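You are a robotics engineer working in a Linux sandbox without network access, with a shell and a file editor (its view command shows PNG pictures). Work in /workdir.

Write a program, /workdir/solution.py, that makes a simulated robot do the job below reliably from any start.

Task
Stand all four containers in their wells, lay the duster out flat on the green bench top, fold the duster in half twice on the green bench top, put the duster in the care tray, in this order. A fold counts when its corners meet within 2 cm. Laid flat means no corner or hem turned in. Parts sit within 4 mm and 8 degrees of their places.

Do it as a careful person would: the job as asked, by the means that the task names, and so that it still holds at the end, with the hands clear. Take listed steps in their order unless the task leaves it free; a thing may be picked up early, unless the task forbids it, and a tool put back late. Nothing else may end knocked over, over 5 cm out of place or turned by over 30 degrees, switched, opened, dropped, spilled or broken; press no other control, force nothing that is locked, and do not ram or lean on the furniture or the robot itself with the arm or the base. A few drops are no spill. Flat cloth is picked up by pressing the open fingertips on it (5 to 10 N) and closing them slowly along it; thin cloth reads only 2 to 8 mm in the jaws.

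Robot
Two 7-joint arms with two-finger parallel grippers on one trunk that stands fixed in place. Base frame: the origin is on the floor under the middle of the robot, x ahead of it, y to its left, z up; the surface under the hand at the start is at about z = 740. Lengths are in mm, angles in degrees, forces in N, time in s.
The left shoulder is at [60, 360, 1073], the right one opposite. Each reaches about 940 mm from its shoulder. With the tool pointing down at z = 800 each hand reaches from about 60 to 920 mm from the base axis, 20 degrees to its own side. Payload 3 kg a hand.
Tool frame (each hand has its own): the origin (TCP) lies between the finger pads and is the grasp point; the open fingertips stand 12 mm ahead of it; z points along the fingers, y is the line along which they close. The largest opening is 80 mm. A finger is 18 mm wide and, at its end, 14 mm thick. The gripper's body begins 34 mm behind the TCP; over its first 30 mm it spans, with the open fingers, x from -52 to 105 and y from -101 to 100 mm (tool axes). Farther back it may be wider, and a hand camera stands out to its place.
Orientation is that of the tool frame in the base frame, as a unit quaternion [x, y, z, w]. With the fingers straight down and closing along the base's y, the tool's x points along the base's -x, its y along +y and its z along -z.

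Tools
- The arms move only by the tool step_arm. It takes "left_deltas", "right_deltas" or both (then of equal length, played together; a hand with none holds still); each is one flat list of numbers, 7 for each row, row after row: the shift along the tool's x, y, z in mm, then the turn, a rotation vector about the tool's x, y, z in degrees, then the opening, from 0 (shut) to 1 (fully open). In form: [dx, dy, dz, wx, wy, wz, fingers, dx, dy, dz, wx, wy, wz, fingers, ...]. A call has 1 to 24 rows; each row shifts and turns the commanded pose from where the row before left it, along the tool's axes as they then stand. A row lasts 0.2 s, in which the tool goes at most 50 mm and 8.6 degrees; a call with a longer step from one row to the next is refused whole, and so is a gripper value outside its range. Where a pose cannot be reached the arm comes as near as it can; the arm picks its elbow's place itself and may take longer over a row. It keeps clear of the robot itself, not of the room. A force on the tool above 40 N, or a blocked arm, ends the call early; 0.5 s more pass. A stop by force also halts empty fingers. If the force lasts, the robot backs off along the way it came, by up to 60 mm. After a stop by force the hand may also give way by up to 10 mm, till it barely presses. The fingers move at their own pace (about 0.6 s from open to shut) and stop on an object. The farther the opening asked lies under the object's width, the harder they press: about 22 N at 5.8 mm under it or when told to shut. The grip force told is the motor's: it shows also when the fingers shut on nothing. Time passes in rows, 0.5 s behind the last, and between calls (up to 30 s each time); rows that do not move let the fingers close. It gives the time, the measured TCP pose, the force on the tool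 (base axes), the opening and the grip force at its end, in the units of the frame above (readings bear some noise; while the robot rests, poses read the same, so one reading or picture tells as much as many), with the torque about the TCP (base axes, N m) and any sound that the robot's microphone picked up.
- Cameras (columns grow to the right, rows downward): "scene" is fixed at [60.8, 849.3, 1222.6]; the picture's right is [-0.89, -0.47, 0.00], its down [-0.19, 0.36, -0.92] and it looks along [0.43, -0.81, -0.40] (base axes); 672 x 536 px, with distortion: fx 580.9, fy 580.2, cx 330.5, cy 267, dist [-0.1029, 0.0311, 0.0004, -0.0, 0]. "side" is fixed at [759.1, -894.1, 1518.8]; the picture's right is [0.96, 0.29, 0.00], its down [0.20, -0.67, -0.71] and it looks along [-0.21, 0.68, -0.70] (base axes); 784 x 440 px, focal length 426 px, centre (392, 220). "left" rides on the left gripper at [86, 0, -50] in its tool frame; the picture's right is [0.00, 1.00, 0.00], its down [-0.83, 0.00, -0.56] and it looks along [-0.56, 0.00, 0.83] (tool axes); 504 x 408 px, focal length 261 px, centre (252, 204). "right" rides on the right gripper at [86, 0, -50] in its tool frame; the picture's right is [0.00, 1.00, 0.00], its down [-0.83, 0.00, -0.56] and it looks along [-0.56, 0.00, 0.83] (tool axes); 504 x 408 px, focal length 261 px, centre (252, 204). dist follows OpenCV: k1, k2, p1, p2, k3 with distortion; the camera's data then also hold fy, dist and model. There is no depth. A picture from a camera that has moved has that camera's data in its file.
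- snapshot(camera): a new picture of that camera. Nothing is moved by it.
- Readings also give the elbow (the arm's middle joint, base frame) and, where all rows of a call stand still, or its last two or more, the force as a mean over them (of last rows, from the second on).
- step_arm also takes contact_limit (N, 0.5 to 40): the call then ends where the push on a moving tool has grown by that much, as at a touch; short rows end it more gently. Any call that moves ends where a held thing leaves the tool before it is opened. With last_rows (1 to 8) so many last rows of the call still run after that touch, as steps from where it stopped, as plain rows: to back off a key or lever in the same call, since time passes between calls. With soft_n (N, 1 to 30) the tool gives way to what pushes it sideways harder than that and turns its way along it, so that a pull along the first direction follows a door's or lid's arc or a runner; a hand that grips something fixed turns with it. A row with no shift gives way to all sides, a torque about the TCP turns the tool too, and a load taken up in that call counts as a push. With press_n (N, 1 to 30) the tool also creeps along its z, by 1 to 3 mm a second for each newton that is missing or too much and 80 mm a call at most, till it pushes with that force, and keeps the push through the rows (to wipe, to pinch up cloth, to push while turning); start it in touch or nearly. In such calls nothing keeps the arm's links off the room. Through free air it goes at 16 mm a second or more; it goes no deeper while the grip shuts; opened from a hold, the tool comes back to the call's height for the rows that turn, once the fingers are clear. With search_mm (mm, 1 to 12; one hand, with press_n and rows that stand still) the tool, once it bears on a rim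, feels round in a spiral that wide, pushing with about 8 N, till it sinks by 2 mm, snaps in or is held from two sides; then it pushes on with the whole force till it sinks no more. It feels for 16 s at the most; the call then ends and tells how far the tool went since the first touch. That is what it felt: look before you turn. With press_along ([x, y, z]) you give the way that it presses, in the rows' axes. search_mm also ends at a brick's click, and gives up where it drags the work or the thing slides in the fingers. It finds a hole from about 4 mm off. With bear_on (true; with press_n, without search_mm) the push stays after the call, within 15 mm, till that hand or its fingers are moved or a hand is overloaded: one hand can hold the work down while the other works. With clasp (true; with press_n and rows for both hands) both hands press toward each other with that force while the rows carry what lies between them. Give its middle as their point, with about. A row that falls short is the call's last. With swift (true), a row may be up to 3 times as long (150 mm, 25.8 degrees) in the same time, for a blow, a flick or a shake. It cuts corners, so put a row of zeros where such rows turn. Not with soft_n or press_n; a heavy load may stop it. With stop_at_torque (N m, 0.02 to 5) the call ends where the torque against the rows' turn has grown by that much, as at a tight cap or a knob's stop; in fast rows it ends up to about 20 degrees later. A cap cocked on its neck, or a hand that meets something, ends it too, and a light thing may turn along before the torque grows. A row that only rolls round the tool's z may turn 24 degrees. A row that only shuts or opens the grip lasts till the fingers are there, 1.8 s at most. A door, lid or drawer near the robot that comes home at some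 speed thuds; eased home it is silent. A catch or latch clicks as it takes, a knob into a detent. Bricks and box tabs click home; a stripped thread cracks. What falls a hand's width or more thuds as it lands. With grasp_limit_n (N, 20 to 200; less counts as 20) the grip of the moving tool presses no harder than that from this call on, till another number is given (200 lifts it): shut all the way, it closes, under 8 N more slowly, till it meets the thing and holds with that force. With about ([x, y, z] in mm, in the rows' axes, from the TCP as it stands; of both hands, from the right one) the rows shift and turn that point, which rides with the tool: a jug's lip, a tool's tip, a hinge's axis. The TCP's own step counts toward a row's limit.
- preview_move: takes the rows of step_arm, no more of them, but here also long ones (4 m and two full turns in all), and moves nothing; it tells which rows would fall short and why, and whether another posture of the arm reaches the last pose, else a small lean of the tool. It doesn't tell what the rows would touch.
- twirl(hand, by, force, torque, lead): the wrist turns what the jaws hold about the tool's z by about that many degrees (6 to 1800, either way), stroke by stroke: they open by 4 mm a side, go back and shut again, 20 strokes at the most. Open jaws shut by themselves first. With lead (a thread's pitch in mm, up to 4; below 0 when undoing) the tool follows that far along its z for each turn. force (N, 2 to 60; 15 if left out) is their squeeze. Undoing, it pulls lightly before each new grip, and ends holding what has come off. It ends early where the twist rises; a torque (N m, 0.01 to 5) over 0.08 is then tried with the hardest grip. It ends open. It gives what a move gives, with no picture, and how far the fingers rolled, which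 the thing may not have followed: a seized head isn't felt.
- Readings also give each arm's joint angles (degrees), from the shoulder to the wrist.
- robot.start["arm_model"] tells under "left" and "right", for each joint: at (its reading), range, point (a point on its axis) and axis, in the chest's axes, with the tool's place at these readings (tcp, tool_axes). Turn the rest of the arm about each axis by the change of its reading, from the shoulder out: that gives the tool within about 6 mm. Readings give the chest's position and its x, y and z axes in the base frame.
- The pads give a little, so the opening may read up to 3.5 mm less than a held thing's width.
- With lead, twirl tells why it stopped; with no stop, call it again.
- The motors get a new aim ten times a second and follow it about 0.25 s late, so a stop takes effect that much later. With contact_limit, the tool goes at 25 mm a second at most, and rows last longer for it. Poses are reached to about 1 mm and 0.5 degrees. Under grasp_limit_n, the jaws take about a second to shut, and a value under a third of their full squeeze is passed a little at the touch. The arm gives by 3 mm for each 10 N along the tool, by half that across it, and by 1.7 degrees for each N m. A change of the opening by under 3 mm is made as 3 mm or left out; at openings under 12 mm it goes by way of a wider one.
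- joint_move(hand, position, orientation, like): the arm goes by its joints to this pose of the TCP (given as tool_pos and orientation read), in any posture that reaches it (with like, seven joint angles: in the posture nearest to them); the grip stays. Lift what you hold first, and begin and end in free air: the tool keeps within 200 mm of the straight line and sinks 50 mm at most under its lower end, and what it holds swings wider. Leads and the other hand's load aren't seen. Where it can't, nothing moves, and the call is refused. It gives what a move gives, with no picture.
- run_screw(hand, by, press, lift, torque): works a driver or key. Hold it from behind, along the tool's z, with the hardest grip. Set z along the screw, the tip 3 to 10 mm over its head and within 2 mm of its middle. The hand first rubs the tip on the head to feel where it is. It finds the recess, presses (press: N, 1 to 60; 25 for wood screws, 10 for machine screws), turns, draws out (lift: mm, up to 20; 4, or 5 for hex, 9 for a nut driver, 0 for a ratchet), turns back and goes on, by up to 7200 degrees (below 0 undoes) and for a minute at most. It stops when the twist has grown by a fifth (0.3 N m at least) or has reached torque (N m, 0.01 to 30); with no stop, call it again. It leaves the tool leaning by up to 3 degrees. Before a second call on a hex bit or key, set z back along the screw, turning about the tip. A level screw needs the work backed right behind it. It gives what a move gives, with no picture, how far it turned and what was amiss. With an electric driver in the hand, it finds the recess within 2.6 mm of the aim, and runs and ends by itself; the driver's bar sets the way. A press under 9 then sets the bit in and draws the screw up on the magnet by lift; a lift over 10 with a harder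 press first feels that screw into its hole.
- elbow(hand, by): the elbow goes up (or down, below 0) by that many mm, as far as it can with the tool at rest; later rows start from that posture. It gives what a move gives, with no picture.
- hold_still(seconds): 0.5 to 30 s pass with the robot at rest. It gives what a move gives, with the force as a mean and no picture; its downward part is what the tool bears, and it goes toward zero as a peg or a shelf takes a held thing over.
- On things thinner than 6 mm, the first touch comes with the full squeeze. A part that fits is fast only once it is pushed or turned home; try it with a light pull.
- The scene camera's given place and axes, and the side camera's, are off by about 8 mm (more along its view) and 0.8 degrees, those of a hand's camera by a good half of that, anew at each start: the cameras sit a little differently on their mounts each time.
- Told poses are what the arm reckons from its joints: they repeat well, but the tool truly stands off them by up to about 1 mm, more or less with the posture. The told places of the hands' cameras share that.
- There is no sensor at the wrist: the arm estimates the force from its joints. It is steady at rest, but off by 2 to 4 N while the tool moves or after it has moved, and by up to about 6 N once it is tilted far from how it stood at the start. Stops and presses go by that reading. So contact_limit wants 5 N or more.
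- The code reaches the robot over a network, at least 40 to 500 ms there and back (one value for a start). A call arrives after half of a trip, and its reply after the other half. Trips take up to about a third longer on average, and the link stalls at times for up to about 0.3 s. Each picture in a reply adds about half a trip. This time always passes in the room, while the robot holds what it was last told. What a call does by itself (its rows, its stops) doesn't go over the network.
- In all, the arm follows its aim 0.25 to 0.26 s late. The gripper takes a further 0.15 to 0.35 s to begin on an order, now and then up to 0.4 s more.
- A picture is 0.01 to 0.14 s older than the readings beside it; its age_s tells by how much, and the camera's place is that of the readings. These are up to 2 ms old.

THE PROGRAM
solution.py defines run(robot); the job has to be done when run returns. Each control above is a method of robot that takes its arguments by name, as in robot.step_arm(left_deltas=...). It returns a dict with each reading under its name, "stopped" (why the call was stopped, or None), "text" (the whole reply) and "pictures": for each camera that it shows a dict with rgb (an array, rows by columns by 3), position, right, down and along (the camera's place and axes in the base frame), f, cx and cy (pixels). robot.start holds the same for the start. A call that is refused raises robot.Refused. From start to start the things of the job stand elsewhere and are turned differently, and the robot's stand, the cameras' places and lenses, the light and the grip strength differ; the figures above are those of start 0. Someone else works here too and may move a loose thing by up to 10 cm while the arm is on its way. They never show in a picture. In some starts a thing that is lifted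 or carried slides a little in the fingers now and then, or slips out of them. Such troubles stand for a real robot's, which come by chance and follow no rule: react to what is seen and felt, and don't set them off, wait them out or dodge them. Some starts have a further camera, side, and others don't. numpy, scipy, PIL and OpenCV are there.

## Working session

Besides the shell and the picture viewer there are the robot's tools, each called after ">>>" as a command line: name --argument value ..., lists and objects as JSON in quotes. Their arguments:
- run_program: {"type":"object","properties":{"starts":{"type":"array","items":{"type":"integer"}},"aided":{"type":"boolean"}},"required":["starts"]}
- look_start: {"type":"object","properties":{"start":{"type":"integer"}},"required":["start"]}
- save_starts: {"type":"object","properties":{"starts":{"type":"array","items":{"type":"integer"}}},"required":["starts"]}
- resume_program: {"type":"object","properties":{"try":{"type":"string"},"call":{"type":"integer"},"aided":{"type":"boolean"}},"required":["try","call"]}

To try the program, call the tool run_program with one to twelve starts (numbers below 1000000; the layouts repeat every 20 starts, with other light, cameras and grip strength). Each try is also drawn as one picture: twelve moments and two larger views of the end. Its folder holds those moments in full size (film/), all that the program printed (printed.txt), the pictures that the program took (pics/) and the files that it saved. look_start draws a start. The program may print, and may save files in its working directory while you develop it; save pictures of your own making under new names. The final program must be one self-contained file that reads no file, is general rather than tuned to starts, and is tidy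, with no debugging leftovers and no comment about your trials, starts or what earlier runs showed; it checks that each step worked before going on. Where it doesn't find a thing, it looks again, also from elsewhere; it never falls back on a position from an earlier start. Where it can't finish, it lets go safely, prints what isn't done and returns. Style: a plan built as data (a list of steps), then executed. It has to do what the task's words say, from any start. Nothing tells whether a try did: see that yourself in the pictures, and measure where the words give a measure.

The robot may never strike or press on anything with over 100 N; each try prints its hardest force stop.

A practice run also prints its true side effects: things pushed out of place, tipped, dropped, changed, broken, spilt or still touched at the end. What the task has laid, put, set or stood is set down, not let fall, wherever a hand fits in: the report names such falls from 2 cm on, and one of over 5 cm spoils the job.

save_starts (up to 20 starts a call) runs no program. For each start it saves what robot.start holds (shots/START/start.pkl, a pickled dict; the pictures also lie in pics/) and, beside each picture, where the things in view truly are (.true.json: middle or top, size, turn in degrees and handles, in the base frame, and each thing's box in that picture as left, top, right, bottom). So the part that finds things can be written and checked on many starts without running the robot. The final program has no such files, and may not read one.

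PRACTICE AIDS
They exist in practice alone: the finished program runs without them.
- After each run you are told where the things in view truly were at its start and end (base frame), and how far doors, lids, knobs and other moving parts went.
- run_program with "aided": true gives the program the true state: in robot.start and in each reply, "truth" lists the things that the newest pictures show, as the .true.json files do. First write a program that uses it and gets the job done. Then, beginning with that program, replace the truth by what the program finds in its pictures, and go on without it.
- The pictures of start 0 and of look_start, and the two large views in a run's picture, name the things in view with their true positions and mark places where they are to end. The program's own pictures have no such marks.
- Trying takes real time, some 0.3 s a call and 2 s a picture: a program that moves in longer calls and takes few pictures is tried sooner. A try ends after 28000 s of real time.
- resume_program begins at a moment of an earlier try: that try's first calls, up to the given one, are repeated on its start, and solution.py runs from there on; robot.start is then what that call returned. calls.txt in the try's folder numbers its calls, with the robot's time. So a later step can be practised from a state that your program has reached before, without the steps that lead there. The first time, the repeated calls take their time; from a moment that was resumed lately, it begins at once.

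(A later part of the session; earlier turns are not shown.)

View /workdir/dev/v.png

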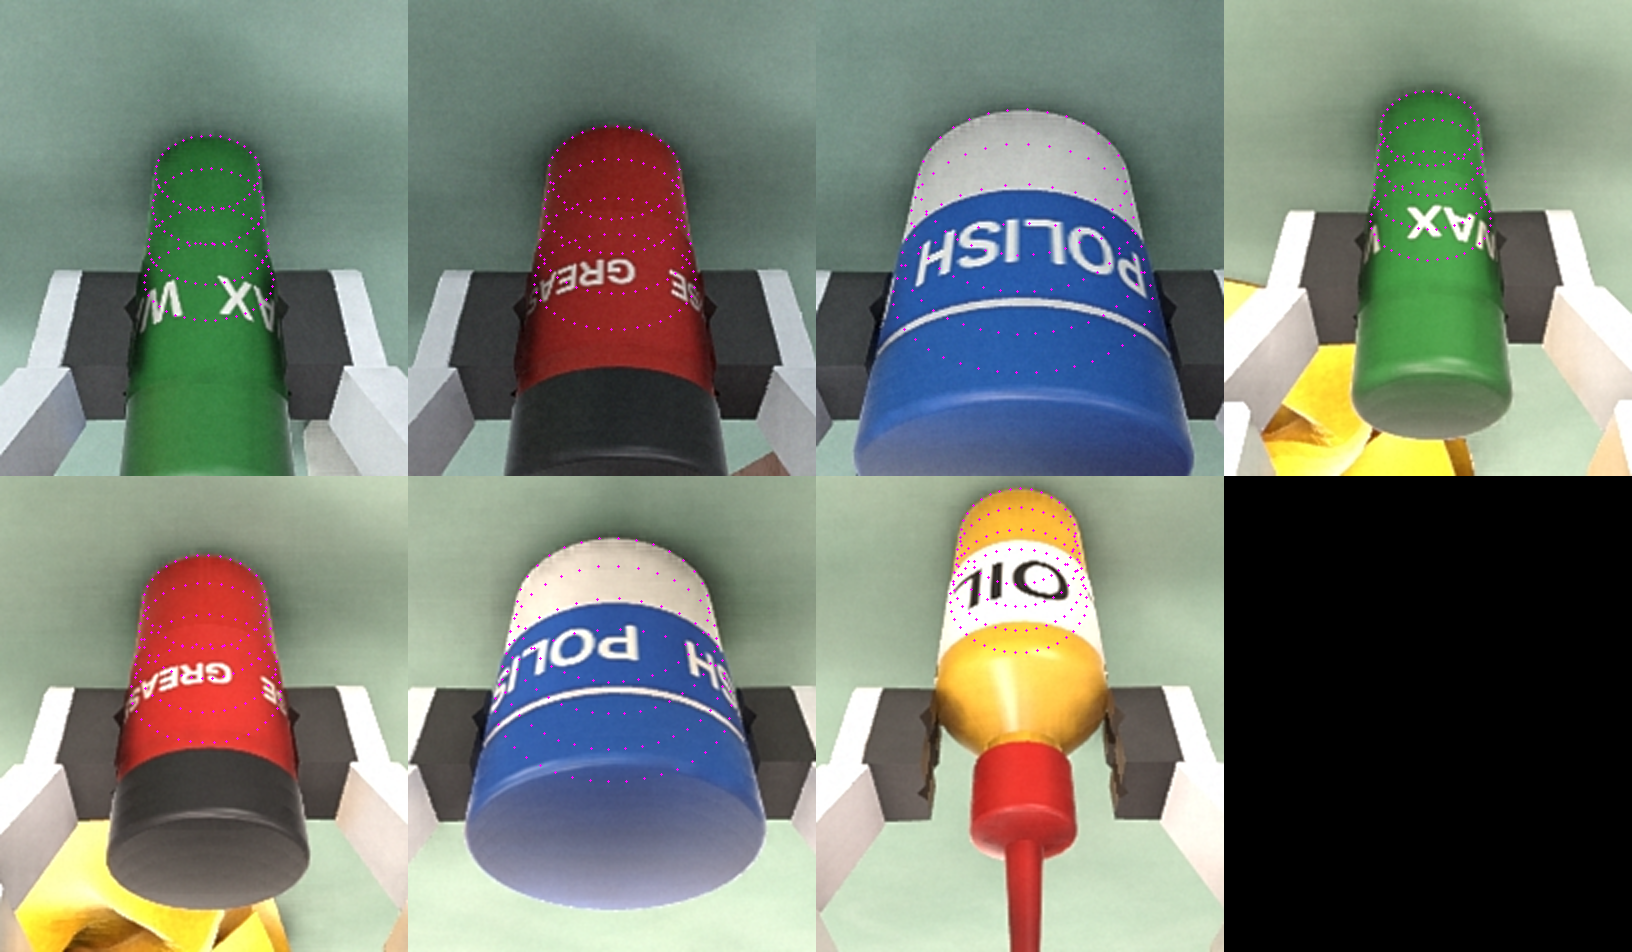

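```bash
cd /workdir; ls; wc -l src/* dev/*.py dev/build.sh; cat dev/build.sh; cat dev/tail.py
```

```text
__pycache__
dev
pics
runs
shots
solution.py
src
start0
   142 src/a_head.py
   112 src/b_view.py
   208 src/c_things.py
   114 src/d_cloth.py
   141 src/e_arms.py
   151 src/f_bench.py
   221 src/g_containers.py
   342 src/h_duster.py
    41 src/i_plan.py
    14 dev/data.py
   254 dev/ex.py
    20 dev/geo.py
    19 dev/grid.py
   146 dev/lib.py
     8 dev/m.py
    13 dev/mont.py
   127 dev/proto.py
    12 dev/summ.py
    17 dev/t1.py
    10 dev/t2.py
    22 dev/t3.py
    94 dev/tail.py
     5 dev/build.sh
  2233 total
#!/bin/bash
# build.sh [final | extra dev code]
cd /workdir; cat src/[a-z]_*.py > solution.py
if [ "$1" != final ]; then cat dev/tail.py >> solution.py; echo "$1" >> solution.py; fi
python3 -m py_compile solution.py && wc -l solution.py


# ================================================================ DEV TAIL
import os, json, time, traceback, pickle, sys
from PIL import Image
np.set_printoptions(precision=1, suppress=True, linewidth=220)
_LOG = open("log.txt", "a", buffering=1); _J = [None]; _T = {}; _T0 = time.time(); _last = {}
FULL = {'wax stick': 'wax stick', 'grease tub': 'grease tub', 'polish pot': 'metal polish pot', 'oil bottle': 'light oil bottle'}
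def log(*a): print(f"{_J[0].reading.get('clock', 0):5.0f} #{_last.get('n', 0)}", *a, file=_LOG)
def _wrap(owner, name, after=None, before=None):
    f = owner[name] if isinstance(owner, dict) else getattr(owner, name)
    def g(*a, **k):
        if before: before(*a, **k)
        r = f(*a, **k)
        if after:
            try: after(r, *a, **k)
            except Exception as e: log("logerr", name, repr(e))
        return r
    owner.__setitem__(name, g) if isinstance(owner, dict) else setattr(owner, name, g)
G = globals()
def _call(r, job, tool, **k):
    _last['n'] = _last.get('n', 0) + 1
    for t in r.get('truth') or []: _T[t['name'] + ('_top' if 'top' in t else '')] = t
    if r.get('stopped') and 'as much as was asked' not in r['stopped']: log('  STOP', r['stopped'][:110], job.place('left'), job.place('right'))
    if tool == 'snapshot':
        p = dict(r['pictures'][k['camera']]); Image.fromarray(p.pop('rgb')).save(f"s{_last['n']:03d}.png")
        pickle.dump((p, k['camera'], job.mounts, job.tints, r.get('truth')), open(f"s{_last['n']:03d}.pkl", 'wb'))
    if r.get('sound'): log('  sound', r['sound'])
    if time.time() - _T0 > LIMIT: raise KeyboardInterrupt
_wrap(Arms, 'call', _call)
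_wrap(Job, '__init__', lambda r, job, robot: _J.__setitem__(0, job))
def dtruth():
    d = _T.get('duster')
    if not d: return ''
    C = np.array(d['own_corners']); s = norm(C - np.roll(C, -1, 0))
    return f"T {' '.join('(%d,%d,%d)' % tuple(c) for c in C - [0, 0, 740])} sides {s.round()} max {norm(C[:, None] - C).max():.0f} open {d['lies_open']} top {d['top_z'] - 740:.0f}"
_n = [0]
def plan_picture(view, cloth, tag):
    c = (cloth.outline.min(0) + cloth.outline.max(0)) / 2
    X, Y = np.meshgrid(c[0] + np.arange(220, -220, -1.), c[1] + np.arange(220, -220, -1.), indexing='ij')
    uv = view.project(at(np.stack([X, Y], -1), 742)).astype(np.float32)
    im = cv2.remap(view.rgb, uv[..., 0] - .5, uv[..., 1] - .5, cv2.INTER_LINEAR).clip(0, 255).astype(np.uint8)
    px = lambda q: (int(round(c[1] + 220 - q[1])), int(round(c[0] + 220 - q[0])))
    for k in cloth.corners(): cv2.circle(im, px(cloth.outline[k]), 6, (0, 0, 255), 1)
    if 'duster' in _T:
        for i, q in enumerate(_T['duster']['own_corners']): cv2.circle(im, px(q), 2, (255, 0, 0), -1)
    _n[0] += 1; cv2.putText(im, f"{_n[0]} {tag} t{_J[0].reading['clock']:.0f}", (4, 434), 0, .6, (255, 255, 255), 1)
    Image.fromarray(im).save(f"d{_n[0]:02d}.png")
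def _cloth(r, cloth, view, z=742):
    tag = [f.name for f in traceback.extract_stack() if f.name not in ('g', '_cloth', '__init__', 'see_duster')][-1]
    plan_picture(view, cloth, tag); b = cloth.box(0)
    pickle.dump(cloth.outline, open(f"o{_n[0]:02d}.pkl", "wb"))
    log(f"cloth {_n[0]} {tag} whole {int(cloth.whole)} area {cloth.area / 316 ** 2:.2f} L {b.lengths} W {b.widths} ang {b.angle:.1f} stray {b.stray:.1f} blunt {b.blunt:.1f} hems {[round(h[0]) for h in cloth.hems()]} near {b.corners[[0, 3], 0] - _J[0].front}", dtruth())
_wrap(Cloth, '__init__', _cloth)
def _survey(job):
    log('survey front %.1f end %.1f wall %.1f' % (job.front, job.end, job.wall), 'tray', job.tray.middle, round(job.tray.angle, 2), 'T', _T.get('care tray', {}).get('centre'), 'mounts', *[m.round(2).tolist() for m in job.mounts.values()])
def _sight(r, job, view, c):
    t = _T.get(FULL[c.name], {})
    if r: log(f"  sight {c.name} {r.foot} {'' if r.stands else 'LYING %.0f' % heading(r.axis)} {r.match:.2f} T {t.get('centre')} {t.get('tilt') or ''}")
    else: log('  sight', c.name, 'none', t.get('centre'))
_wrap(G, 'sight', _sight)
_wrap(G, 'pick_up', lambda r, job, g, c, s: log('  picked w', job.width(g.hand)), lambda job, g, c, s: log('pick', c.name, g.hand, g.pose.place, 'yaw %.0f' % yaw_of(g.hand, g.pose.attitude), 'setpitch', g.pitch, g.stands, 'merit %.0f' % g.merit))
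_wrap(G, 'set_down', lambda r, job, h, p: log('  set down', p.place, 'yaw %.0f' % yaw_of(h, p.attitude)))
def _held(r, job, view, c, seat):
    t = _T.get(FULL[c.name], {})
    log('  held seat', seat, 'foot-tcp', r - job.place('right'), 'mid', r + UP * c.height / 2, 'T', t.get('centre'), t.get('tilt'), 'well', job.well(c), 'lift %.1f' % job.tray.lift, 'share %.2f' % _last['share'])
_wrap(G, 'held_foot', _held)
_wrap(G, 'fit_tray', lambda r, *a: _last.__setitem__('share', r[1]))
_wrap(Arms, 'touch', lambda r, job, h, s, f=6: log('  touch', r, job.place(h), job.reading[h + '_contact_force']))
_wrap(G, 'stands_in_well', lambda r, job, v, c: log('  in well', c.name, r, _T.get(FULL[c.name], {}).get('centre'), _T.get(FULL[c.name], {}).get('tilt'), 'tray', _T.get('care tray', {}).get('centre')))
_wrap(G, 'pinch', lambda r, job, s: log('  pinched', [job.width(h) for h in s]), lambda job, s: log('pinch', {h: (q.round().tolist(), round(heading(r))) for h, (q, r) in s.items()}))
_wrap(G, 'lay', None, lambda job, way: log('lay', way, 'span %.0f' % norm(job.place('left') - job.place('right'))))
_wrap(G, 'scoop', lambda r, job, hs, t: log('  scooped', [job.width(h) for h in hs]))
_wrap(G, 'slide', None, lambda job, box, m, a, *r: log('slide', box.middle, round(box.angle, 1), '->', m, a))
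_print = print
def print(*a, **k):
    if k: return _print(*a, **k)
    log('==', *a)
    if not a[0].startswith('done'): _print(f"{_J[0].reading['clock']:.0f}", a[0][:130])
def _state(job):
    with open('state.pkl', 'ab') as f: pickle.dump((_last['n'], {k: getattr(job, k) for k in ('mounts', 'tints', 'front', 'end', 'wall', 'duster_at', 'packet_angle')}, (job.tray.middle, job.tray.angle), len(job.stowed)), f)
for _i, _s in enumerate(PLAN):
    def _do(job, f=_s.do, i=_i):
        f(job)
        if i == 0: _survey(job)
        _state(job)
    object.__setattr__(_s, 'do', _do)
_run = run
def run(robot):
    try: _run(robot)
    except KeyboardInterrupt: _print('TIME')
    except Exception: log(traceback.format_exc()); _print(traceback.format_exc()[-500:])
    _print(f"end {_J[0].reading['clock']:.0f}s real {time.time() - _T0:.0f}s cpu {time.process_time():.0f}")
LIMIT = 3000
```

```bash
cd /workdir; cat src/a_head.py src/b_view.py src/c_things.py
```

```text
"""Stand the containers in their wells, then flatten the duster, fold it twice and lay it in the tray.

Lengths are in mm and angles in degrees, in the base frame unless a name says otherwise.
"""
from collections import Counter
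from contextlib import suppress
from dataclasses import dataclass, replace
from functools import partial
from itertools import permutations, product
from typing import Callable

import cv2
import numpy as np
from scipy.ndimage import gaussian_filter1d, map_coordinates, minimum_filter1d
from scipy.optimize import least_squares, minimize
from scipy.spatial.transform import Rotation

HANDS = ("left", "right")
SIDE = {"left": 1, "right": -1}
OTHER = {"left": "right", "right": "left"}
SHOULDER = {hand: np.array([60.0, 360.0 * SIDE[hand], 1073.0]) for hand in HANDS}
CAMERA_ON_TOOL = np.array([86.0, 0.0, -50.0])
FINGERTIP = 12.0
FULL_OPENING = 80.0
WRIST = 228.0                                   # from the TCP back to the wrist
WRIST_REACH = 790.0
YAW_MIDDLE = {"left": -65, "right": 55}         # each hand can turn about 160 degrees either way from here
FINGER_ROW = 272                                # below this row the fingers stand in a hand camera's picture
BODY = np.array([[-52.0, -101.0, -150.0], [105.0, 101.0, -34.0]])      # a box round the gripper's body, in tool axes
UP = np.array([0.0, 0.0, 1.0])

BENCH_Z = 740.0
TRAVEL_Z = BENCH_Z + 150                        # the empty fingers clear everything on the bench
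CARRY_Z = BENCH_Z + 122                         # so does a container's foot
HOVER = 110.0
SURVEY_VIEWS = ((150, 1160, 0), (40, 1000, 0), (190, 1000, 90), (60, 1160, 125), (300, 1160, -75), (40, 1000, -75))
CLOTH_SIDE = 316.0
PINCH_OPENING = 64.0
SCOOP_TILT = 20.0
STRIP_OVERHANG = 17.0
PACKET_OVERHANG = 20.0

# The tray in its own frame: x runs from the open bed to the block with the wells.
TRAY_HALF = np.array([150.0, 120.0])
TRAY_CORNERS = TRAY_HALF * [[1, 1], [1, -1], [-1, -1], [-1, 1]]
TRAY_TOP = BENCH_Z + 28
TRAY_FLOOR = BENCH_Z + 8
TRAY_BED = np.array([-31.0, 0.0])
TRAY_BED_HALF = 110.0


@dataclass(frozen=True)
class Container:
    name: str
    parts: tuple        # (bottom height, top height, bottom radius, top radius, colour), from the foot up
    colour: str         # the colour that gives it away
    grip_height: float
    lying_grip: tuple   # to stand it up: the hand's pitch, and the grip's distance from its foot and height over the bench
    well: tuple         # x, y and radius of its well in the tray's frame

    @property
    def radius(self):
        return max(part[2] for part in self.parts)

    @property
    def height(self):
        return self.parts[-1][1]

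    def slice(self, low, high):
        """The piece of it between these heights."""
        return replace(self, parts=tuple((max(part[0], low), min(part[1], high), *part[2:])
                                         for part in self.parts if part[0] < high and part[1] > low))


CONTAINERS = (
    Container("wax stick", ((0, 62, 12, 12, "green"),), "green", 42, (-46, 55, 19), (115, -90.3, 13.2)),
    Container("grease tub", ((0, 50, 15, 15, "red"), (50, 60, 15, 15, "grey")), "red", 42, (-49, 51, 22.5), (115, -37.6, 16.2)),
    Container("polish pot", ((0, 21, 22.5, 22.5, "grey"), (21, 53, 23, 23, "blue")), "blue", 38, (-55, 42, 29), (115, 24.5, 24.2)),
    Container("oil bottle", ((0, 23, 16.5, 16.5, "yellow"), (23, 50, 16.5, 16.5, "grey"), (50, 60, 16.5, 16.5, "yellow"),
                             (60, 72, 16.5, 8, "yellow"), (72, 85, 8.3, 8.3, "red"), (85, 100, 3, 2, "red")),
              "red", 68, (-48, 56, 22), (115, 86.9, 17.7)),
)


class Setback(Exception):
    """A step did not go as it should and is to be tried again."""


class Unfolded(Setback):
    """The duster has lost its shape and has to be laid flat anew."""


# ---------------------------------------------------------------- geometry

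def norm(v):
    return np.linalg.norm(v, axis=-1)


def unit(v):
    return v / np.maximum(norm(v), 1e-9)[..., None]


def heading(v):
    return np.degrees(np.arctan2(v[1], v[0]))


def towards(angle):
    return np.array([np.cos(np.radians(angle)), np.sin(np.radians(angle))])


def across(v):
    return np.stack([-v[..., 1], v[..., 0]], -1)


def wrap(angle, middle=0.0, period=360.0):
    return (angle - middle + period / 2) % period - period / 2 + middle


def at(xy, z):
    xy = np.asarray(xy, float)[..., :2]
    return np.concatenate([xy, np.broadcast_to(np.asarray(z, float), xy.shape[:-1])[..., None]], -1)


def turn(axis, angle):
    return Rotation.from_euler(axis, angle, degrees=True)


def attitude(yaw=0.0, pitch=0.0):
    """Fingers down; at yaw 0 the camera is on the robot's side; pitch swings the fingers away from the camera."""
    return turn("z", yaw) * turn("y", 180 - pitch)


def fit_line(points):
    """A point on the line through most of the points, its direction, and which points lie on it."""
    ends = np.random.default_rng(0).integers(len(points), size=(60, 2))
    ends = ends[ends[:, 0] != ends[:, 1]]
    normals = across(unit(points[ends[:, 0]] - points[ends[:, 1]]))
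    near = abs(np.einsum("kpi,ki->kp", points[None] - points[ends[:, :1]], normals)) < 1.5
    on_line = near[near.sum(1).argmax()]
    middle = points[on_line].mean(0)
    return middle, np.linalg.svd(points[on_line] - middle, full_matrices=False)[2][0], on_line


# ---------------------------------------------------------------- pictures

class View:
    """A hand camera's picture, its pose corrected for how the camera sits on its mount, and its colours."""

    def __init__(self, picture, mount, bench_tint=None):
        self.rgb = np.asarray(picture["rgb"], np.float32)
        self.focal = picture["f"]
        self.centre = np.array([picture["cx"], picture["cy"]])
        self.told_place = np.array(picture["position"], float)
        self.told_axes = np.array([picture["right"], picture["down"], picture["along"]], float).T
        self.seat(mount)
        self.sort_colours(bench_tint)

    def seat(self, mount):
        self.place = self.told_place + self.told_axes @ mount[:3]
        self.axes = self.told_axes @ Rotation.from_rotvec(mount[3:], degrees=True).as_matrix()

    def sort_colours(self, tint):
        """Colours are judged against the bench's own, which takes out exposure and cast."""
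        logs = np.log(cv2.GaussianBlur(self.rgb, (0, 0), 0.8) + 6)
        chroma = logs[..., ::2] - logs[..., 1:2]
        sample = chroma[::3, ::3].reshape(-1, 2)
        if tint is None:
            tint = np.median(sample[sample[:, 0] < np.percentile(sample[:, 0], 15)], 0)
        for _ in range(3):
            alike = norm(sample - tint) < 0.06
            if alike.mean() > 0.05:
                tint = np.median(sample[alike], 0)
        self.tint = tint
        u, v = np.moveaxis(chroma - tint, -1, 0)
        bench = np.hypot(u, v) < 0.07
        yellow = (v < -0.11) & (u > 0.02) & (u < 0.25 - 0.25 * v)
        red = (u > 0.5) & (v > -0.25 * u)
        self.masks = {
            "bench": bench, "yellow": yellow, "red": red,
            "wood": (u > 0.24) & (v < 0.03) & ~yellow & ~red,
            "blue": (v > 0.24) & (u < 0.12),
            "green": (u < -0.1) & (v < -0.06),
            "grey": (np.hypot(u - 0.13, v - 0.09) < 0.12) & ~bench,
        }

    def project(self, points):
        local = (np.asarray(points, float) - self.place) @ self.axes
        return self.centre + self.focal * local[..., :2] / np.maximum(local[..., 2:], 1e-3)

    def rays(self, pixels):
        return at((np.asarray(pixels, float) - self.centre) / self.focal, 1.0) @ self.axes.T

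    def on_plane(self, pixels, z):
        rays = self.rays(pixels)
        return (self.place + rays * (z - self.place[2]) / np.minimum(rays[..., 2:], -1e-3))[..., :2]

    def shows(self, pixels, margin=3):
        height, width = self.rgb.shape[:2]
        return (abs(pixels[..., 0] - width / 2) < width / 2 - margin) & (abs(pixels[..., 1] - height / 2) < height / 2 - margin)

    @staticmethod
    def sample(image, pixels):
        where = [pixels[..., 1] - 0.5, pixels[..., 0] - 0.5]
        if image.ndim == 2:
            return map_coordinates(image.astype(np.float32), where, order=1, mode="nearest")
        return np.stack([map_coordinates(image[..., k], where, order=1, mode="nearest") for k in range(3)], -1)

    def find_edges(self, pixels, outward, reach, inside=None, outside=None):
        """Slide each pixel along its normal to the strongest edge; gives the new pixels and the edges' strength.

        With masks given, only edges count that have those colours on their inner and outer side.
        """
        steps = np.arange(-reach - 3, reach + 3.01, 0.5)
        probes = pixels[:, None] + outward[:, None] * steps[:, None]
        slope = norm(gaussian_filter1d(self.sample(self.rgb, probes), 1.6, axis=1, order=1)) * 2
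        score = slope[:, 6:-6].copy()
        if inside is not None:
            score *= self.sample(inside, probes[:, :-12]) > 0.5
        if outside is not None:
            score *= self.sample(outside, probes[:, 12:]) > 0.5
        rows, best = np.arange(len(pixels)), score.argmax(1) + 6
        low, peak, high = (slope[rows, best + k] for k in (-1, 0, 1))
        shift = steps[best] + 0.25 * (low - high) / np.minimum(low - 2 * peak + high, -1e-6)
        found = pixels + outward * shift[:, None]
        valid = (peak >= np.maximum(low, high)) & self.shows(found)
        return found, score.max(1) * valid


def bench_pixels(view):
    """The bench top's points in this picture."""
    mask = cv2.morphologyEx(view.masks["bench"].astype(np.uint8), cv2.MORPH_OPEN, np.ones((5, 5), np.uint8))
    count, labels, stats, _ = cv2.connectedComponentsWithStats(mask)
    rows, columns = np.nonzero(np.isin(labels, [k for k in range(1, count) if stats[k, 4] > 4000]))
    return view.on_plane(np.stack([columns, rows], -1) + 0.5, BENCH_Z)


def bench_edge(view, outward, position):
    """Two pixels far apart on the bench's edge that faces outward, sought near position; None if too little shows."""
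    outward = np.array(outward, float)
    line = at(abs(outward) * position + np.outer(np.arange(-1100, 1100, 4), across(outward)), BENCH_Z)
    pixels = view.project(line)
    normals = across(unit(view.project(line + at(across(outward), 0)) - pixels))
    normals *= np.sign(np.sum(normals * (view.project(line + at(outward, 0)) - pixels), -1))[:, None]
    seen = view.shows(pixels)
    if seen.sum() < 20 or (view.place - line[0])[:2] @ outward > 0:
        return None
    found, strength = view.find_edges(pixels[seen], normals[seen], 18, view.masks["bench"], ~view.masks["bench"])
    found = found[strength > 4]
    if len(found) < 20:
        return None
    middle, direction, on_line = fit_line(found)
    span = np.percentile((found[on_line] - middle) @ direction, [5, 95])
    return middle + np.outer(span, direction) if on_line.sum() >= 20 and np.ptp(span) > 90 else None


# ---------------------------------------------------------------- finding the tray and the containers

def snap_to_edges(view, outline, start, sigma, reaches, find_edges):
    """Adjust a model's values until its outline(values) -> (points, outward points) lies on the picture's edges.

    Gives the values, the outline's pixels, and which of these lie on an edge.
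    """
    values = np.array(start, float)
    for reach in reaches:
        points, outer = outline(values)
        pixels = view.project(points)
        normals = unit(view.project(outer) - pixels)
        found, strength = find_edges(pixels, normals, reach)
        used = view.shows(pixels) & (strength > 3)

        def gaps(trial):
            return np.sum((view.project(outline(trial, values)[0]) - found) * normals, -1)

        fit = least_squares(lambda trial: np.r_[gaps(trial)[used] / 0.5, (trial - start) / sigma], values, loss="cauchy", x_scale=sigma)
        on_edge, values = used & (abs(gaps(fit.x)) < 1), fit.x
    return values, pixels, on_edge


@dataclass
class Tray:
    middle: np.ndarray
    angle: float
    lift: float = 0.0       # how much higher than it is the tray seems in the picture it was fitted to

    def spot(self, local):
        local = np.asarray(local, float)
        return self.middle + local[..., :1] * towards(self.angle) + local[..., 1:2] * towards(self.angle + 90)

    def local(self, xy):
        offset = np.asarray(xy, float)[..., :2] - self.middle
        return np.stack([offset @ towards(self.angle), offset @ towards(self.angle + 90)], -1)

    def distance(self, xy):
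        return norm(np.maximum(abs(self.local(xy)) - TRAY_HALF, 0))


def rough_tray(view, area, angles):
    """The best match of the tray's shape with the wood seen inside area = (x0, y0, x1, y1)."""
    pitch = 3.0
    xs, ys = np.arange(area[0], area[2], pitch), np.arange(area[1], area[3], pitch)
    pixels = view.project(at(np.stack(np.meshgrid(xs, ys, indexing="ij"), -1), TRAY_TOP - 6))
    wood, bench = (view.sample(view.masks[name], pixels) * view.shows(pixels) for name in ("wood", "bench"))
    offsets = np.stack(np.meshgrid(*[np.arange(-70, 71) * pitch] * 2, indexing="ij"), -1)
    best = (-np.inf, None)
    for angle in angles:
        gap = Tray(np.zeros(2), angle).distance(offsets)
        inner, band = (gap == 0).astype(np.float32), ((gap > 0) & (gap < 20)).astype(np.float32)
        score = cv2.filter2D(wood - bench, -1, inner - band, borderType=cv2.BORDER_CONSTANT) / (inner + band).sum()
        i, j = np.unravel_index(score.argmax(), score.shape)
        if score[i, j] > best[0]:
            best = (score[i, j], Tray(np.array([xs[i], ys[j]]), angle))
    return best[1] if best[0] > 0.3 else None


def fit_tray(view, guess, free_wells):
    """The tray's pose from its silhouette and the rims of its empty wells, and how much of those was seen."""
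    eye = guess.local(view.place)
    ring = np.stack([towards(a) for a in range(0, 360, 8)])
    local = [np.array(well[:2]) + well[2] * ring for well in free_wells]
    outward, heights = [ring] * len(local), [np.full(len(ring), TRAY_TOP)] * len(local)
    for normal in np.array([[1, 0], [-1, 0], [0, 1], [0, -1]]):
        side = (normal + np.outer(np.linspace(-0.9, 0.9, 25), across(normal))) * TRAY_HALF
        local.append(side)
        outward.append(np.tile(normal, (len(side), 1)))
        heights.append(np.full(len(side), BENCH_Z if (eye - side[0]) @ normal > 0 else TRAY_TOP))
    local, outward, heights = map(np.concatenate, (local, outward, heights))

    def outline(values, _=None):
        tray = Tray(values[:2], values[2])
        return at(tray.spot(local), heights + values[3]), at(tray.spot(local + outward), heights + values[3])

    def find_edges(pixels, normals, reach):
        rims, wood = len(free_wells) * len(ring), view.masks["wood"]
        return map(np.concatenate, zip(view.find_edges(pixels[:rims], normals[:rims], reach),
                                       view.find_edges(pixels[rims:], normals[rims:], reach, wood, ~wood)))

    start, sigma = np.r_[guess.middle, guess.angle, 0], np.array([10, 10, 3, ((view.place[2] - TRAY_TOP) / 240) ** 2])
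    values, pixels, on_edge = snap_to_edges(view, outline, start, sigma, (10, 6, 3, 2), find_edges)
    bare = cv2.dilate((view.masks["wood"] | view.masks["bench"]).astype(np.uint8), np.ones((5, 5), np.uint8))
    unhidden = view.shows(pixels) & (view.sample(bare, pixels) > 0.5)
    return Tray(values[:2], values[2], values[3]), on_edge.sum() / max(unhidden.sum(), 50)


def fit_mount(views, front, end, tray):
    """How a camera sits on its mount, from how its views disagree about the bench's edges and the tray.

    Gives the mount and where this camera then sees the front edge and the left end.
    """
    edges, trays = [], []
    for view in views:
        for axis, outward, position in ((0, (-1, 0), front), (1, (0, 1), end)):
            pixels = bench_edge(view, outward, position)
            if pixels is not None:
                edges.append((view, axis, pixels))
        if view.shows(view.project(at(tray.spot(TRAY_CORNERS * 0.6), TRAY_TOP))).all():
            seen, share = fit_tray(view, tray, [container.well for container in CONTAINERS])
            if share > 0.6:
                trays.append((view, view.project(at(seen.spot(TRAY_CORNERS), TRAY_TOP + seen.lift))))
    if sum(axis == 0 for _, axis, _ in edges) < 4:
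        raise Setback("the bench's front edge was not seen often enough")
    start = np.r_[np.zeros(6), front, end, tray.middle, tray.angle]

    def misfit(values):
        for view in views:
            view.seat(values[:6])
        errors = [view.on_plane(pixels, BENCH_Z)[:, axis] - values[6 + axis] for view, axis, pixels in edges]
        errors += [(view.on_plane(pixels, TRAY_TOP) - Tray(values[8:10], values[10]).spot(TRAY_CORNERS)).ravel() / 1.5
                   for view, pixels in trays]
        return np.r_[np.concatenate(errors) / 0.6, (values - start) / [4, 4, 5, 0.5, 0.5, 0.5, 30, 30, 30, 30, 10]]

    values = least_squares(misfit, start, loss="soft_l1", f_scale=2).x
    return values[:6], values[6], values[7]


def rings(foot, axis, heights, radii, count=36):
    """Circles about a container's axis, and the outward direction at each of their points."""
    first = unit(np.cross(axis, [0.6, 0.64, 0.48]))
    angles = np.linspace(0, 2 * np.pi, count, endpoint=False)[:, None]
    spokes = np.cos(angles) * first + np.sin(angles) * np.cross(axis, first)
    return foot + np.asarray(heights, float)[:, None, None] * axis + np.asarray(radii, float)[:, None, None] * spokes, spokes


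def colour_match(view, container, foot, axis):
    """How well the picture's colours agree with the container in this pose: 1 at best, about 0 on bare bench."""
    parts = sorted(container.parts, key=lambda part: part[0] * np.sign((view.place - foot) @ axis))
    hulls = [view.project(rings(foot, axis, part[:2], part[2:4], 16)[0].reshape(-1, 3)) for part in parts]
    low, high = (np.clip(bound, 0, view.rgb.shape[1::-1]).astype(int)
                 for bound in (np.min(hulls, (0, 1)) - 5, np.max(hulls, (0, 1)) + 6))
    if (high - low).min() < 8:
        return 0.0
    drawing = np.zeros((high - low)[::-1], np.uint8)
    for number, hull in enumerate(hulls, 1):
        cv2.fillConvexPoly(drawing, cv2.convexHull(((hull - low - 0.5) * 8).astype(np.int32)), number, shift=3)
    window = np.s_[low[1]:high[1], low[0]:high[0]]
    hits = sum(view.masks[part[4]][window][drawing == number].sum() for number, part in enumerate(parts, 1))
    fringe = (cv2.dilate(drawing, np.ones((7, 7), np.uint8)) > 0) & (drawing == 0)
    spill = view.masks[container.colour][window][fringe].sum()
    return (hits - spill) / max(cv2.contourArea(cv2.convexHull(np.concatenate(hulls).astype(np.float32))), (drawing > 0).sum(), 1)


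def fit_container(view, container, pose, start, sigma):
    """Fit the values of pose(values) -> (foot, axis): by colours first, then by the silhouette of its round body."""
    start, sigma = np.array(start, float), np.array(sigma, float)
    simplex = np.vstack([start, start + np.diag(sigma / 2)])
    rough = minimize(lambda values: -colour_match(view, container, *pose(values)), start, method="Nelder-Mead",
                     options={"initial_simplex": simplex, "xatol": 0.5, "fatol": 0.01, "maxfev": 90})
    if -rough.fun < 0.4:
        return rough.x, -rough.fun
    top = max(part[1] for part in container.parts if part[3] > container.radius - 1)
    heights = np.linspace(0, top, 16)

    def outline(values, seen_at=None):
        foot, axis = pose(values if seen_at is None else seen_at)
        points, spokes = rings(foot, axis, heights, [container.radius] * len(heights), 72)
        facing = np.sum((view.place - points[0]) * spokes, -1) > 0
        keep = np.zeros(points.shape[:2], bool)
        keep[:, facing != np.roll(facing, 1)] = True
        keep[0, facing] = True
        keep[-1, ~facing] = top == container.height
        points, spokes = rings(*pose(values), heights, [container.radius] * len(heights), 72)
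        return points[keep], (points + spokes)[keep]

    return snap_to_edges(view, outline, rough.x, sigma, (3, 2), view.find_edges)[0], -rough.fun


@dataclass
class Sighting:
    foot: np.ndarray
    axis: np.ndarray
    match: float

    @property
    def stands(self):
        return self.axis[2] > 0.9


def find_container(view, container, floor=BENCH_Z):
    """Where the container stands or lies on the bench in this picture, if it is there."""
    count, _, stats, middles = cv2.connectedComponentsWithStats(view.masks[container.colour].astype(np.uint8))
    blobs = [k for k in np.argsort(-stats[:, 4]) if k and stats[k, 4] >= 12][:4]
    marked = max((part for part in container.parts if part[4] == container.colour), key=lambda part: part[2])
    level = (marked[0] + marked[1]) / 2

    def standing(values):
        return at(values, floor), UP

    def lying(values):
        axis = at(towards(values[2]), 0)
        return at(values, floor + container.radius) - level * axis, axis

    sightings = []
    for pixel in middles[blobs] + 0.5:
        values, match = fit_container(view, container, standing, view.on_plane(pixel, floor + level), [8, 8])
        sightings.append(Sighting(*standing(values), match))
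        if match < 0.85:
            xy = view.on_plane(pixel, floor + container.radius)
            angle = max(range(0, 360, 20), key=lambda a: colour_match(view, container, *lying([*xy, a])))
            values, match = fit_container(view, container, lying, [*xy, angle], [8, 8, 20])
            sightings.append(Sighting(*lying(values), match - 0.08))
    best = max(sightings, key=lambda sighting: sighting.match, default=None)
    return best if best and best.match > 0.5 else None
```

```bash
cd /workdir; cat src/d_cloth.py src/e_arms.py
```

```text
# ---------------------------------------------------------------- finding the duster

@dataclass
class Box:
    """A rectangle-like outline; its corners run anticlockwise from the one behind and to the right of its heading."""
    corners: np.ndarray
    stray: float            # how far the outline strays from the four straight sides
    blunt: float            # how far the outline stays from the corners

    @property
    def middle(self):
        return self.corners.mean(0)

    @property
    def angle(self):
        a, b, c, d = self.corners
        return heading(b + c - a - d - across(c + d - a - b))

    @property
    def lengths(self):
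        return norm(self.corners[[1, 2]] - self.corners[[0, 3]])

    @property
    def widths(self):
        return norm(self.corners[[3, 2]] - self.corners[[0, 1]])

    def measures(self, length, width, slack):
        return abs(self.lengths - length).max() < slack and abs(self.widths - width).max() < slack


class Cloth:
    """The duster's outline on the bench, anticlockwise in steps of 2 mm."""

    def __init__(self, view, z=BENCH_Z + 2):
        mask = cv2.morphologyEx(view.masks["yellow"].astype(np.uint8), cv2.MORPH_OPEN, np.ones((3, 3), np.uint8))
        contours = cv2.findContours(mask, cv2.RETR_EXTERNAL, cv2.CHAIN_APPROX_NONE)[0]
        contour = max(contours, key=cv2.contourArea, default=None)
        if contour is None or cv2.contourArea(contour) < 1500:
            raise Setback("the duster is not in sight")
        pixels = gaussian_filter1d(contour[:, 0] + 0.5, 1.0, axis=0, mode="wrap")
        self.whole = view.shows(pixels, 4).all() and pixels[:, 1].max() < FINGER_ROW
        normals = unit(across(np.roll(pixels, -2, 0) - np.roll(pixels, 2, 0)))
        found, strength = view.find_edges(pixels, normals, 2)
        pixels = gaussian_filter1d(np.where(strength[:, None] > 4, found, pixels), 1.0, axis=0, mode="wrap")
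        points = view.on_plane(np.vstack([pixels, pixels[:1]]), z)
        run = np.r_[0, np.cumsum(norm(np.diff(points, axis=0)))]
        self.outline = np.stack([np.interp(np.arange(0, run[-1], 2), run, points[:, k]) for k in (0, 1)], -1)
        moments = cv2.moments(self.outline.astype(np.float32))
        self.area = moments["m00"]
        self.middle = np.array([moments["m10"], moments["m01"]]) / self.area
        if cv2.contourArea(self.outline.astype(np.float32), True) < 0:
            self.outline = self.outline[::-1]

    def depth(self, xy):
        return cv2.pointPolygonTest(self.outline.astype(np.float32), (float(xy[0]), float(xy[1])), True)

    def farthest(self, scores):
        return self.outline[np.argmax(scores)]

    def pinch_spot(self, wish, ridge):
        """The spot nearest to wish where both fingertips bear on cloth when they pinch up a ridge in this direction."""
        offsets = np.stack(np.meshgrid(*[np.arange(-60, 61, 2)] * 2), -1).reshape(-1, 2)
        finger = across(ridge) * (PINCH_OPENING / 2 + 2)
        for offset in offsets[np.argsort(norm(offsets))]:
            if min(self.depth(wish + offset + finger), self.depth(wish + offset - finger)) >= 5:
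                return wish + offset
        return wish

    def angles(self, arm):
        """The inner angle at each point of the outline, between the points so many mm before and after it."""
        before, after = (np.roll(self.outline, k * arm // 2, 0) - self.outline for k in (1, -1))
        return (heading(before.T) - heading(after.T)) % 360

    def corners(self):
        sharpness = self.angles(16) + self.angles(40)
        return np.nonzero((sharpness < 250) & (sharpness == minimum_filter1d(sharpness, 31, mode="wrap")))[0]

    def hems(self):
        """Whole straight hems between two square corners, as (flaws, first corner, second corner), best first."""
        square = abs(self.angles(24) - 90) / 2 + abs(self.angles(60) - 90) / 2
        hems = []
        for first, second in permutations(self.corners(), 2):
            arc = np.roll(self.outline, -first, 0)[:(second - first) % len(self.outline) + 1]
            chord = arc[-1] - arc[0]
            bow = abs((arc - arc[0]) @ across(unit(chord))).max()
            skew = max(square[first], square[second])
            if -22 < norm(chord) - CLOTH_SIDE < 12 and bow < 18 and skew < 25:
                hems.append((abs(norm(chord) - CLOTH_SIDE + 3) + bow + skew, arc[0], arc[-1]))
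        return sorted(hems, key=lambda hem: hem[0])

    def box(self, near_angle):
        """The four straight sides that fit the outline, headed as nearly along near_angle as they allow."""
        rough = cv2.boxPoints(cv2.minAreaRect(self.outline.astype(np.float32))).astype(float)
        angle = wrap(heading(rough[1] - rough[0]), near_angle, 90)
        normals = np.stack([towards(angle + 90 * k) for k in (-1, 0, 1, 2)])
        gaps = (rough @ normals.T).max(0) - self.outline @ normals.T
        lines, stray = [], 0.0
        for side in range(4):
            points = self.outline[(gaps.argmin(1) == side) & (gaps[:, side - 1] > 15) & (gaps[:, side - 3] > 15)]
            if len(points) < 5:
                return Box(rough, np.inf, np.inf)
            middle = points.mean(0)
            normal = np.linalg.svd(points - middle, full_matrices=False)[2][1]
            lines.append(np.r_[normal, middle @ normal])
            stray = max(stray, abs((points - middle) @ normal).max())
        pairs = [np.array([lines[side - 1], lines[side]]) for side in range(4)]
        corners = np.array([np.linalg.lstsq(pair[:, :2], pair[:, 2], rcond=None)[0] for pair in pairs])
        return Box(corners, stray, max(norm(self.outline - corner).min() for corner in corners))

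    def lies_flat(self):
        box = self.box(0)
        return box.measures(CLOTH_SIDE, CLOTH_SIDE, 9) and box.stray < 9 and box.blunt < 8


# ---------------------------------------------------------------- moving the arms

@dataclass
class Pose:
    """Where a hand is to go; what is left out stays as it is."""
    place: np.ndarray = None
    attitude: Rotation = None
    opening: float = None

    def shifted(self, shift):
        return Pose(self.place + shift, self.attitude, self.opening)


def reaches(hand, pose):
    return norm(pose.place - pose.attitude.apply([0, 0, WRIST]) - SHOULDER[hand]) < WRIST_REACH


def leaning(hand, pose):
    """The pose with the fingers leant away from the shoulder as far as it takes to reach it."""
    axis = at(-across(unit((pose.place - SHOULDER[hand])[:2])), 0)
    for angle in range(0, 32, 2):
        leant = Pose(pose.place, Rotation.from_rotvec(axis * angle, degrees=True) * pose.attitude, pose.opening)
        if reaches(hand, leant):
            break
    return leant


def yaw_of(hand, rotation):
    return wrap(heading(rotation.apply([0, 1, 0])) - 90, YAW_MIDDLE[hand])


def between(hand, start, end, share):
    """A pose part of the way; the hand turns the way round that its wrist allows."""
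    yaws = [yaw_of(hand, pose.attitude) for pose in (start, end)]
    first, last = (turn("z", -yaw) * pose.attitude for yaw, pose in zip(yaws, (start, end)))
    lean = first * Rotation.from_rotvec((first.inv() * last).as_rotvec() * share)
    return Pose(start.place + (end.place - start.place) * share, turn("z", np.interp(share, (0, 1), yaws)) * lean, end.opening)


class Arms:
    def __init__(self, robot):
        self.robot = robot
        self.reading = dict(robot.start)
        self.opening = {hand: FULL_OPENING for hand in HANDS}
        self.wall = np.inf

    def pose(self, hand):
        return Pose(np.array(self.reading[hand + "_tool_pos"], float),
                    Rotation.from_quat(self.reading[hand + "_orientation"]), self.opening[hand])

    def place(self, hand):
        return self.pose(hand).place

    def width(self, hand):
        return self.reading[hand + "_grip_width"]

    def holds(self, hand):
        return self.opening[hand] == 0 and self.width(hand) > 0.6

    def call(self, tool, **arguments):
        reply = getattr(self.robot, tool)(**arguments)
        self.reading.update(reply)
        return reply

    def play(self, tracks, **options):
        """Run whole poses, one for each row and hand; gives the reason if the robot stopped early."""
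        rows = {}
        for hand, track in tracks.items():
            rows[hand] = [[*a.attitude.inv().apply(b.place - a.place),
                           *(a.attitude.inv() * b.attitude).as_rotvec(degrees=True), b.opening / FULL_OPENING]
                          for a, b in zip([self.pose(hand)] + track, track)]
        for first in range(0, len(track), 24):
            deltas = {hand + "_deltas": np.ravel(rows[hand][first:first + 24]).tolist() for hand in rows}
            stopped = self.call("step_arm", **deltas, **options)["stopped"]
            self.opening.update({hand: tracks[hand][:first + 24][-1].opening for hand in tracks})
            if stopped:
                return stopped
        return None

    def tracks(self, ways, step, rest):
        """Cut the hands' ways into rows; the ways' legs are run together."""
        tracks = {hand: [self.pose(hand)] for hand in ways}
        for leg in zip(*ways.values()):
            ends, rows = {}, 0
            for hand, wish in zip(ways, leg):
                start = tracks[hand][-1]
                ends[hand] = Pose(*(old if new is None else new for old, new in zip(vars(start).values(), vars(wish).values())))
                tenth = between(hand, start, ends[hand], 0.1)
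                rows = max(rows, norm(ends[hand].place - start.place) / step, ends[hand].opening != start.opening,
                           np.degrees((start.attitude.inv() * tenth.attitude).magnitude()) * 10 / 7.8)
            shares = np.linspace(0, 1, int(np.ceil(rows - 1e-6)) + 1)[1:]
            for hand in ways:
                start = tracks[hand][-1]
                tracks[hand] += [between(hand, start, ends[hand], share) for share in shares]
        return {hand: (track[1:] or track) + track[-1:] * rest for hand, track in tracks.items()}

    def move(self, ways, step=45, rest=0, slack=8):
        """Move along the ways, hand -> poses, by so many mm a row, and make sure that the hands got there."""
        tracks = self.tracks(ways, step, rest)
        stopped = self.play(tracks)
        if stopped:
            raise Setback(stopped)
        for hand, track in tracks.items():
            if norm(self.place(hand) - track[-1].place) > slack:
                raise Setback(f"the {hand} hand fell short of {track[-1].place.round()}")

    def go(self, hand, *poses, **options):
        self.move({hand: poses}, **options)

    def rise(self, hands, by, step=30):
        self.move({hand: [Pose(self.place(hand) + UP * by)] for hand in hands}, step, slack=np.inf)

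    def travel(self, goals, height=TRAVEL_Z, rest=0):
        """Up clear of everything on the bench, across with room to turn, and down to the goals, hand -> pose."""
        def raised(place, room=-np.inf):
            return np.array([min(place[0], self.wall - room), place[1], max(place[2], height)])

        ways = {hand: [Pose(raised(self.place(hand))), Pose(raised(self.place(hand), 160)),
                       replace(goal, place=raised(goal.place, 160)), Pose(raised(goal.place)), goal]
                for hand, goal in goals.items()}
        self.move(ways, rest=rest)

    def park(self, hand):
        goal = Pose(np.array([430.0, SIDE[hand] * 470, 1050]), attitude(-SIDE[hand] * 60), FULL_OPENING)
        if norm(self.place(hand) - goal.place) > 20:
            self.travel({hand: goal})

    def touch(self, hand, shift, force=6):
        """Move by shift at most, gently, and tell whether the hand met something."""
        return bool(self.play(self.tracks({hand: [Pose(self.place(hand) + shift)]}, 5, 0), contact_limit=force))

    def shut_pressing(self, hands, force):
        """Press the open fingertips on what is under them and shut them slowly along it."""
        for _ in range(3):
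            openings = {hand: np.interp(range(16), (7, 13), (min(self.opening[hand], self.width(hand)), 0)) for hand in hands}
            tracks = {hand: [replace(self.pose(hand), opening=opening) for opening in openings[hand]] for hand in hands}
            if not self.play(tracks, press_n=force):
                return
            self.opening.update({hand: self.width(hand) for hand in hands})
```

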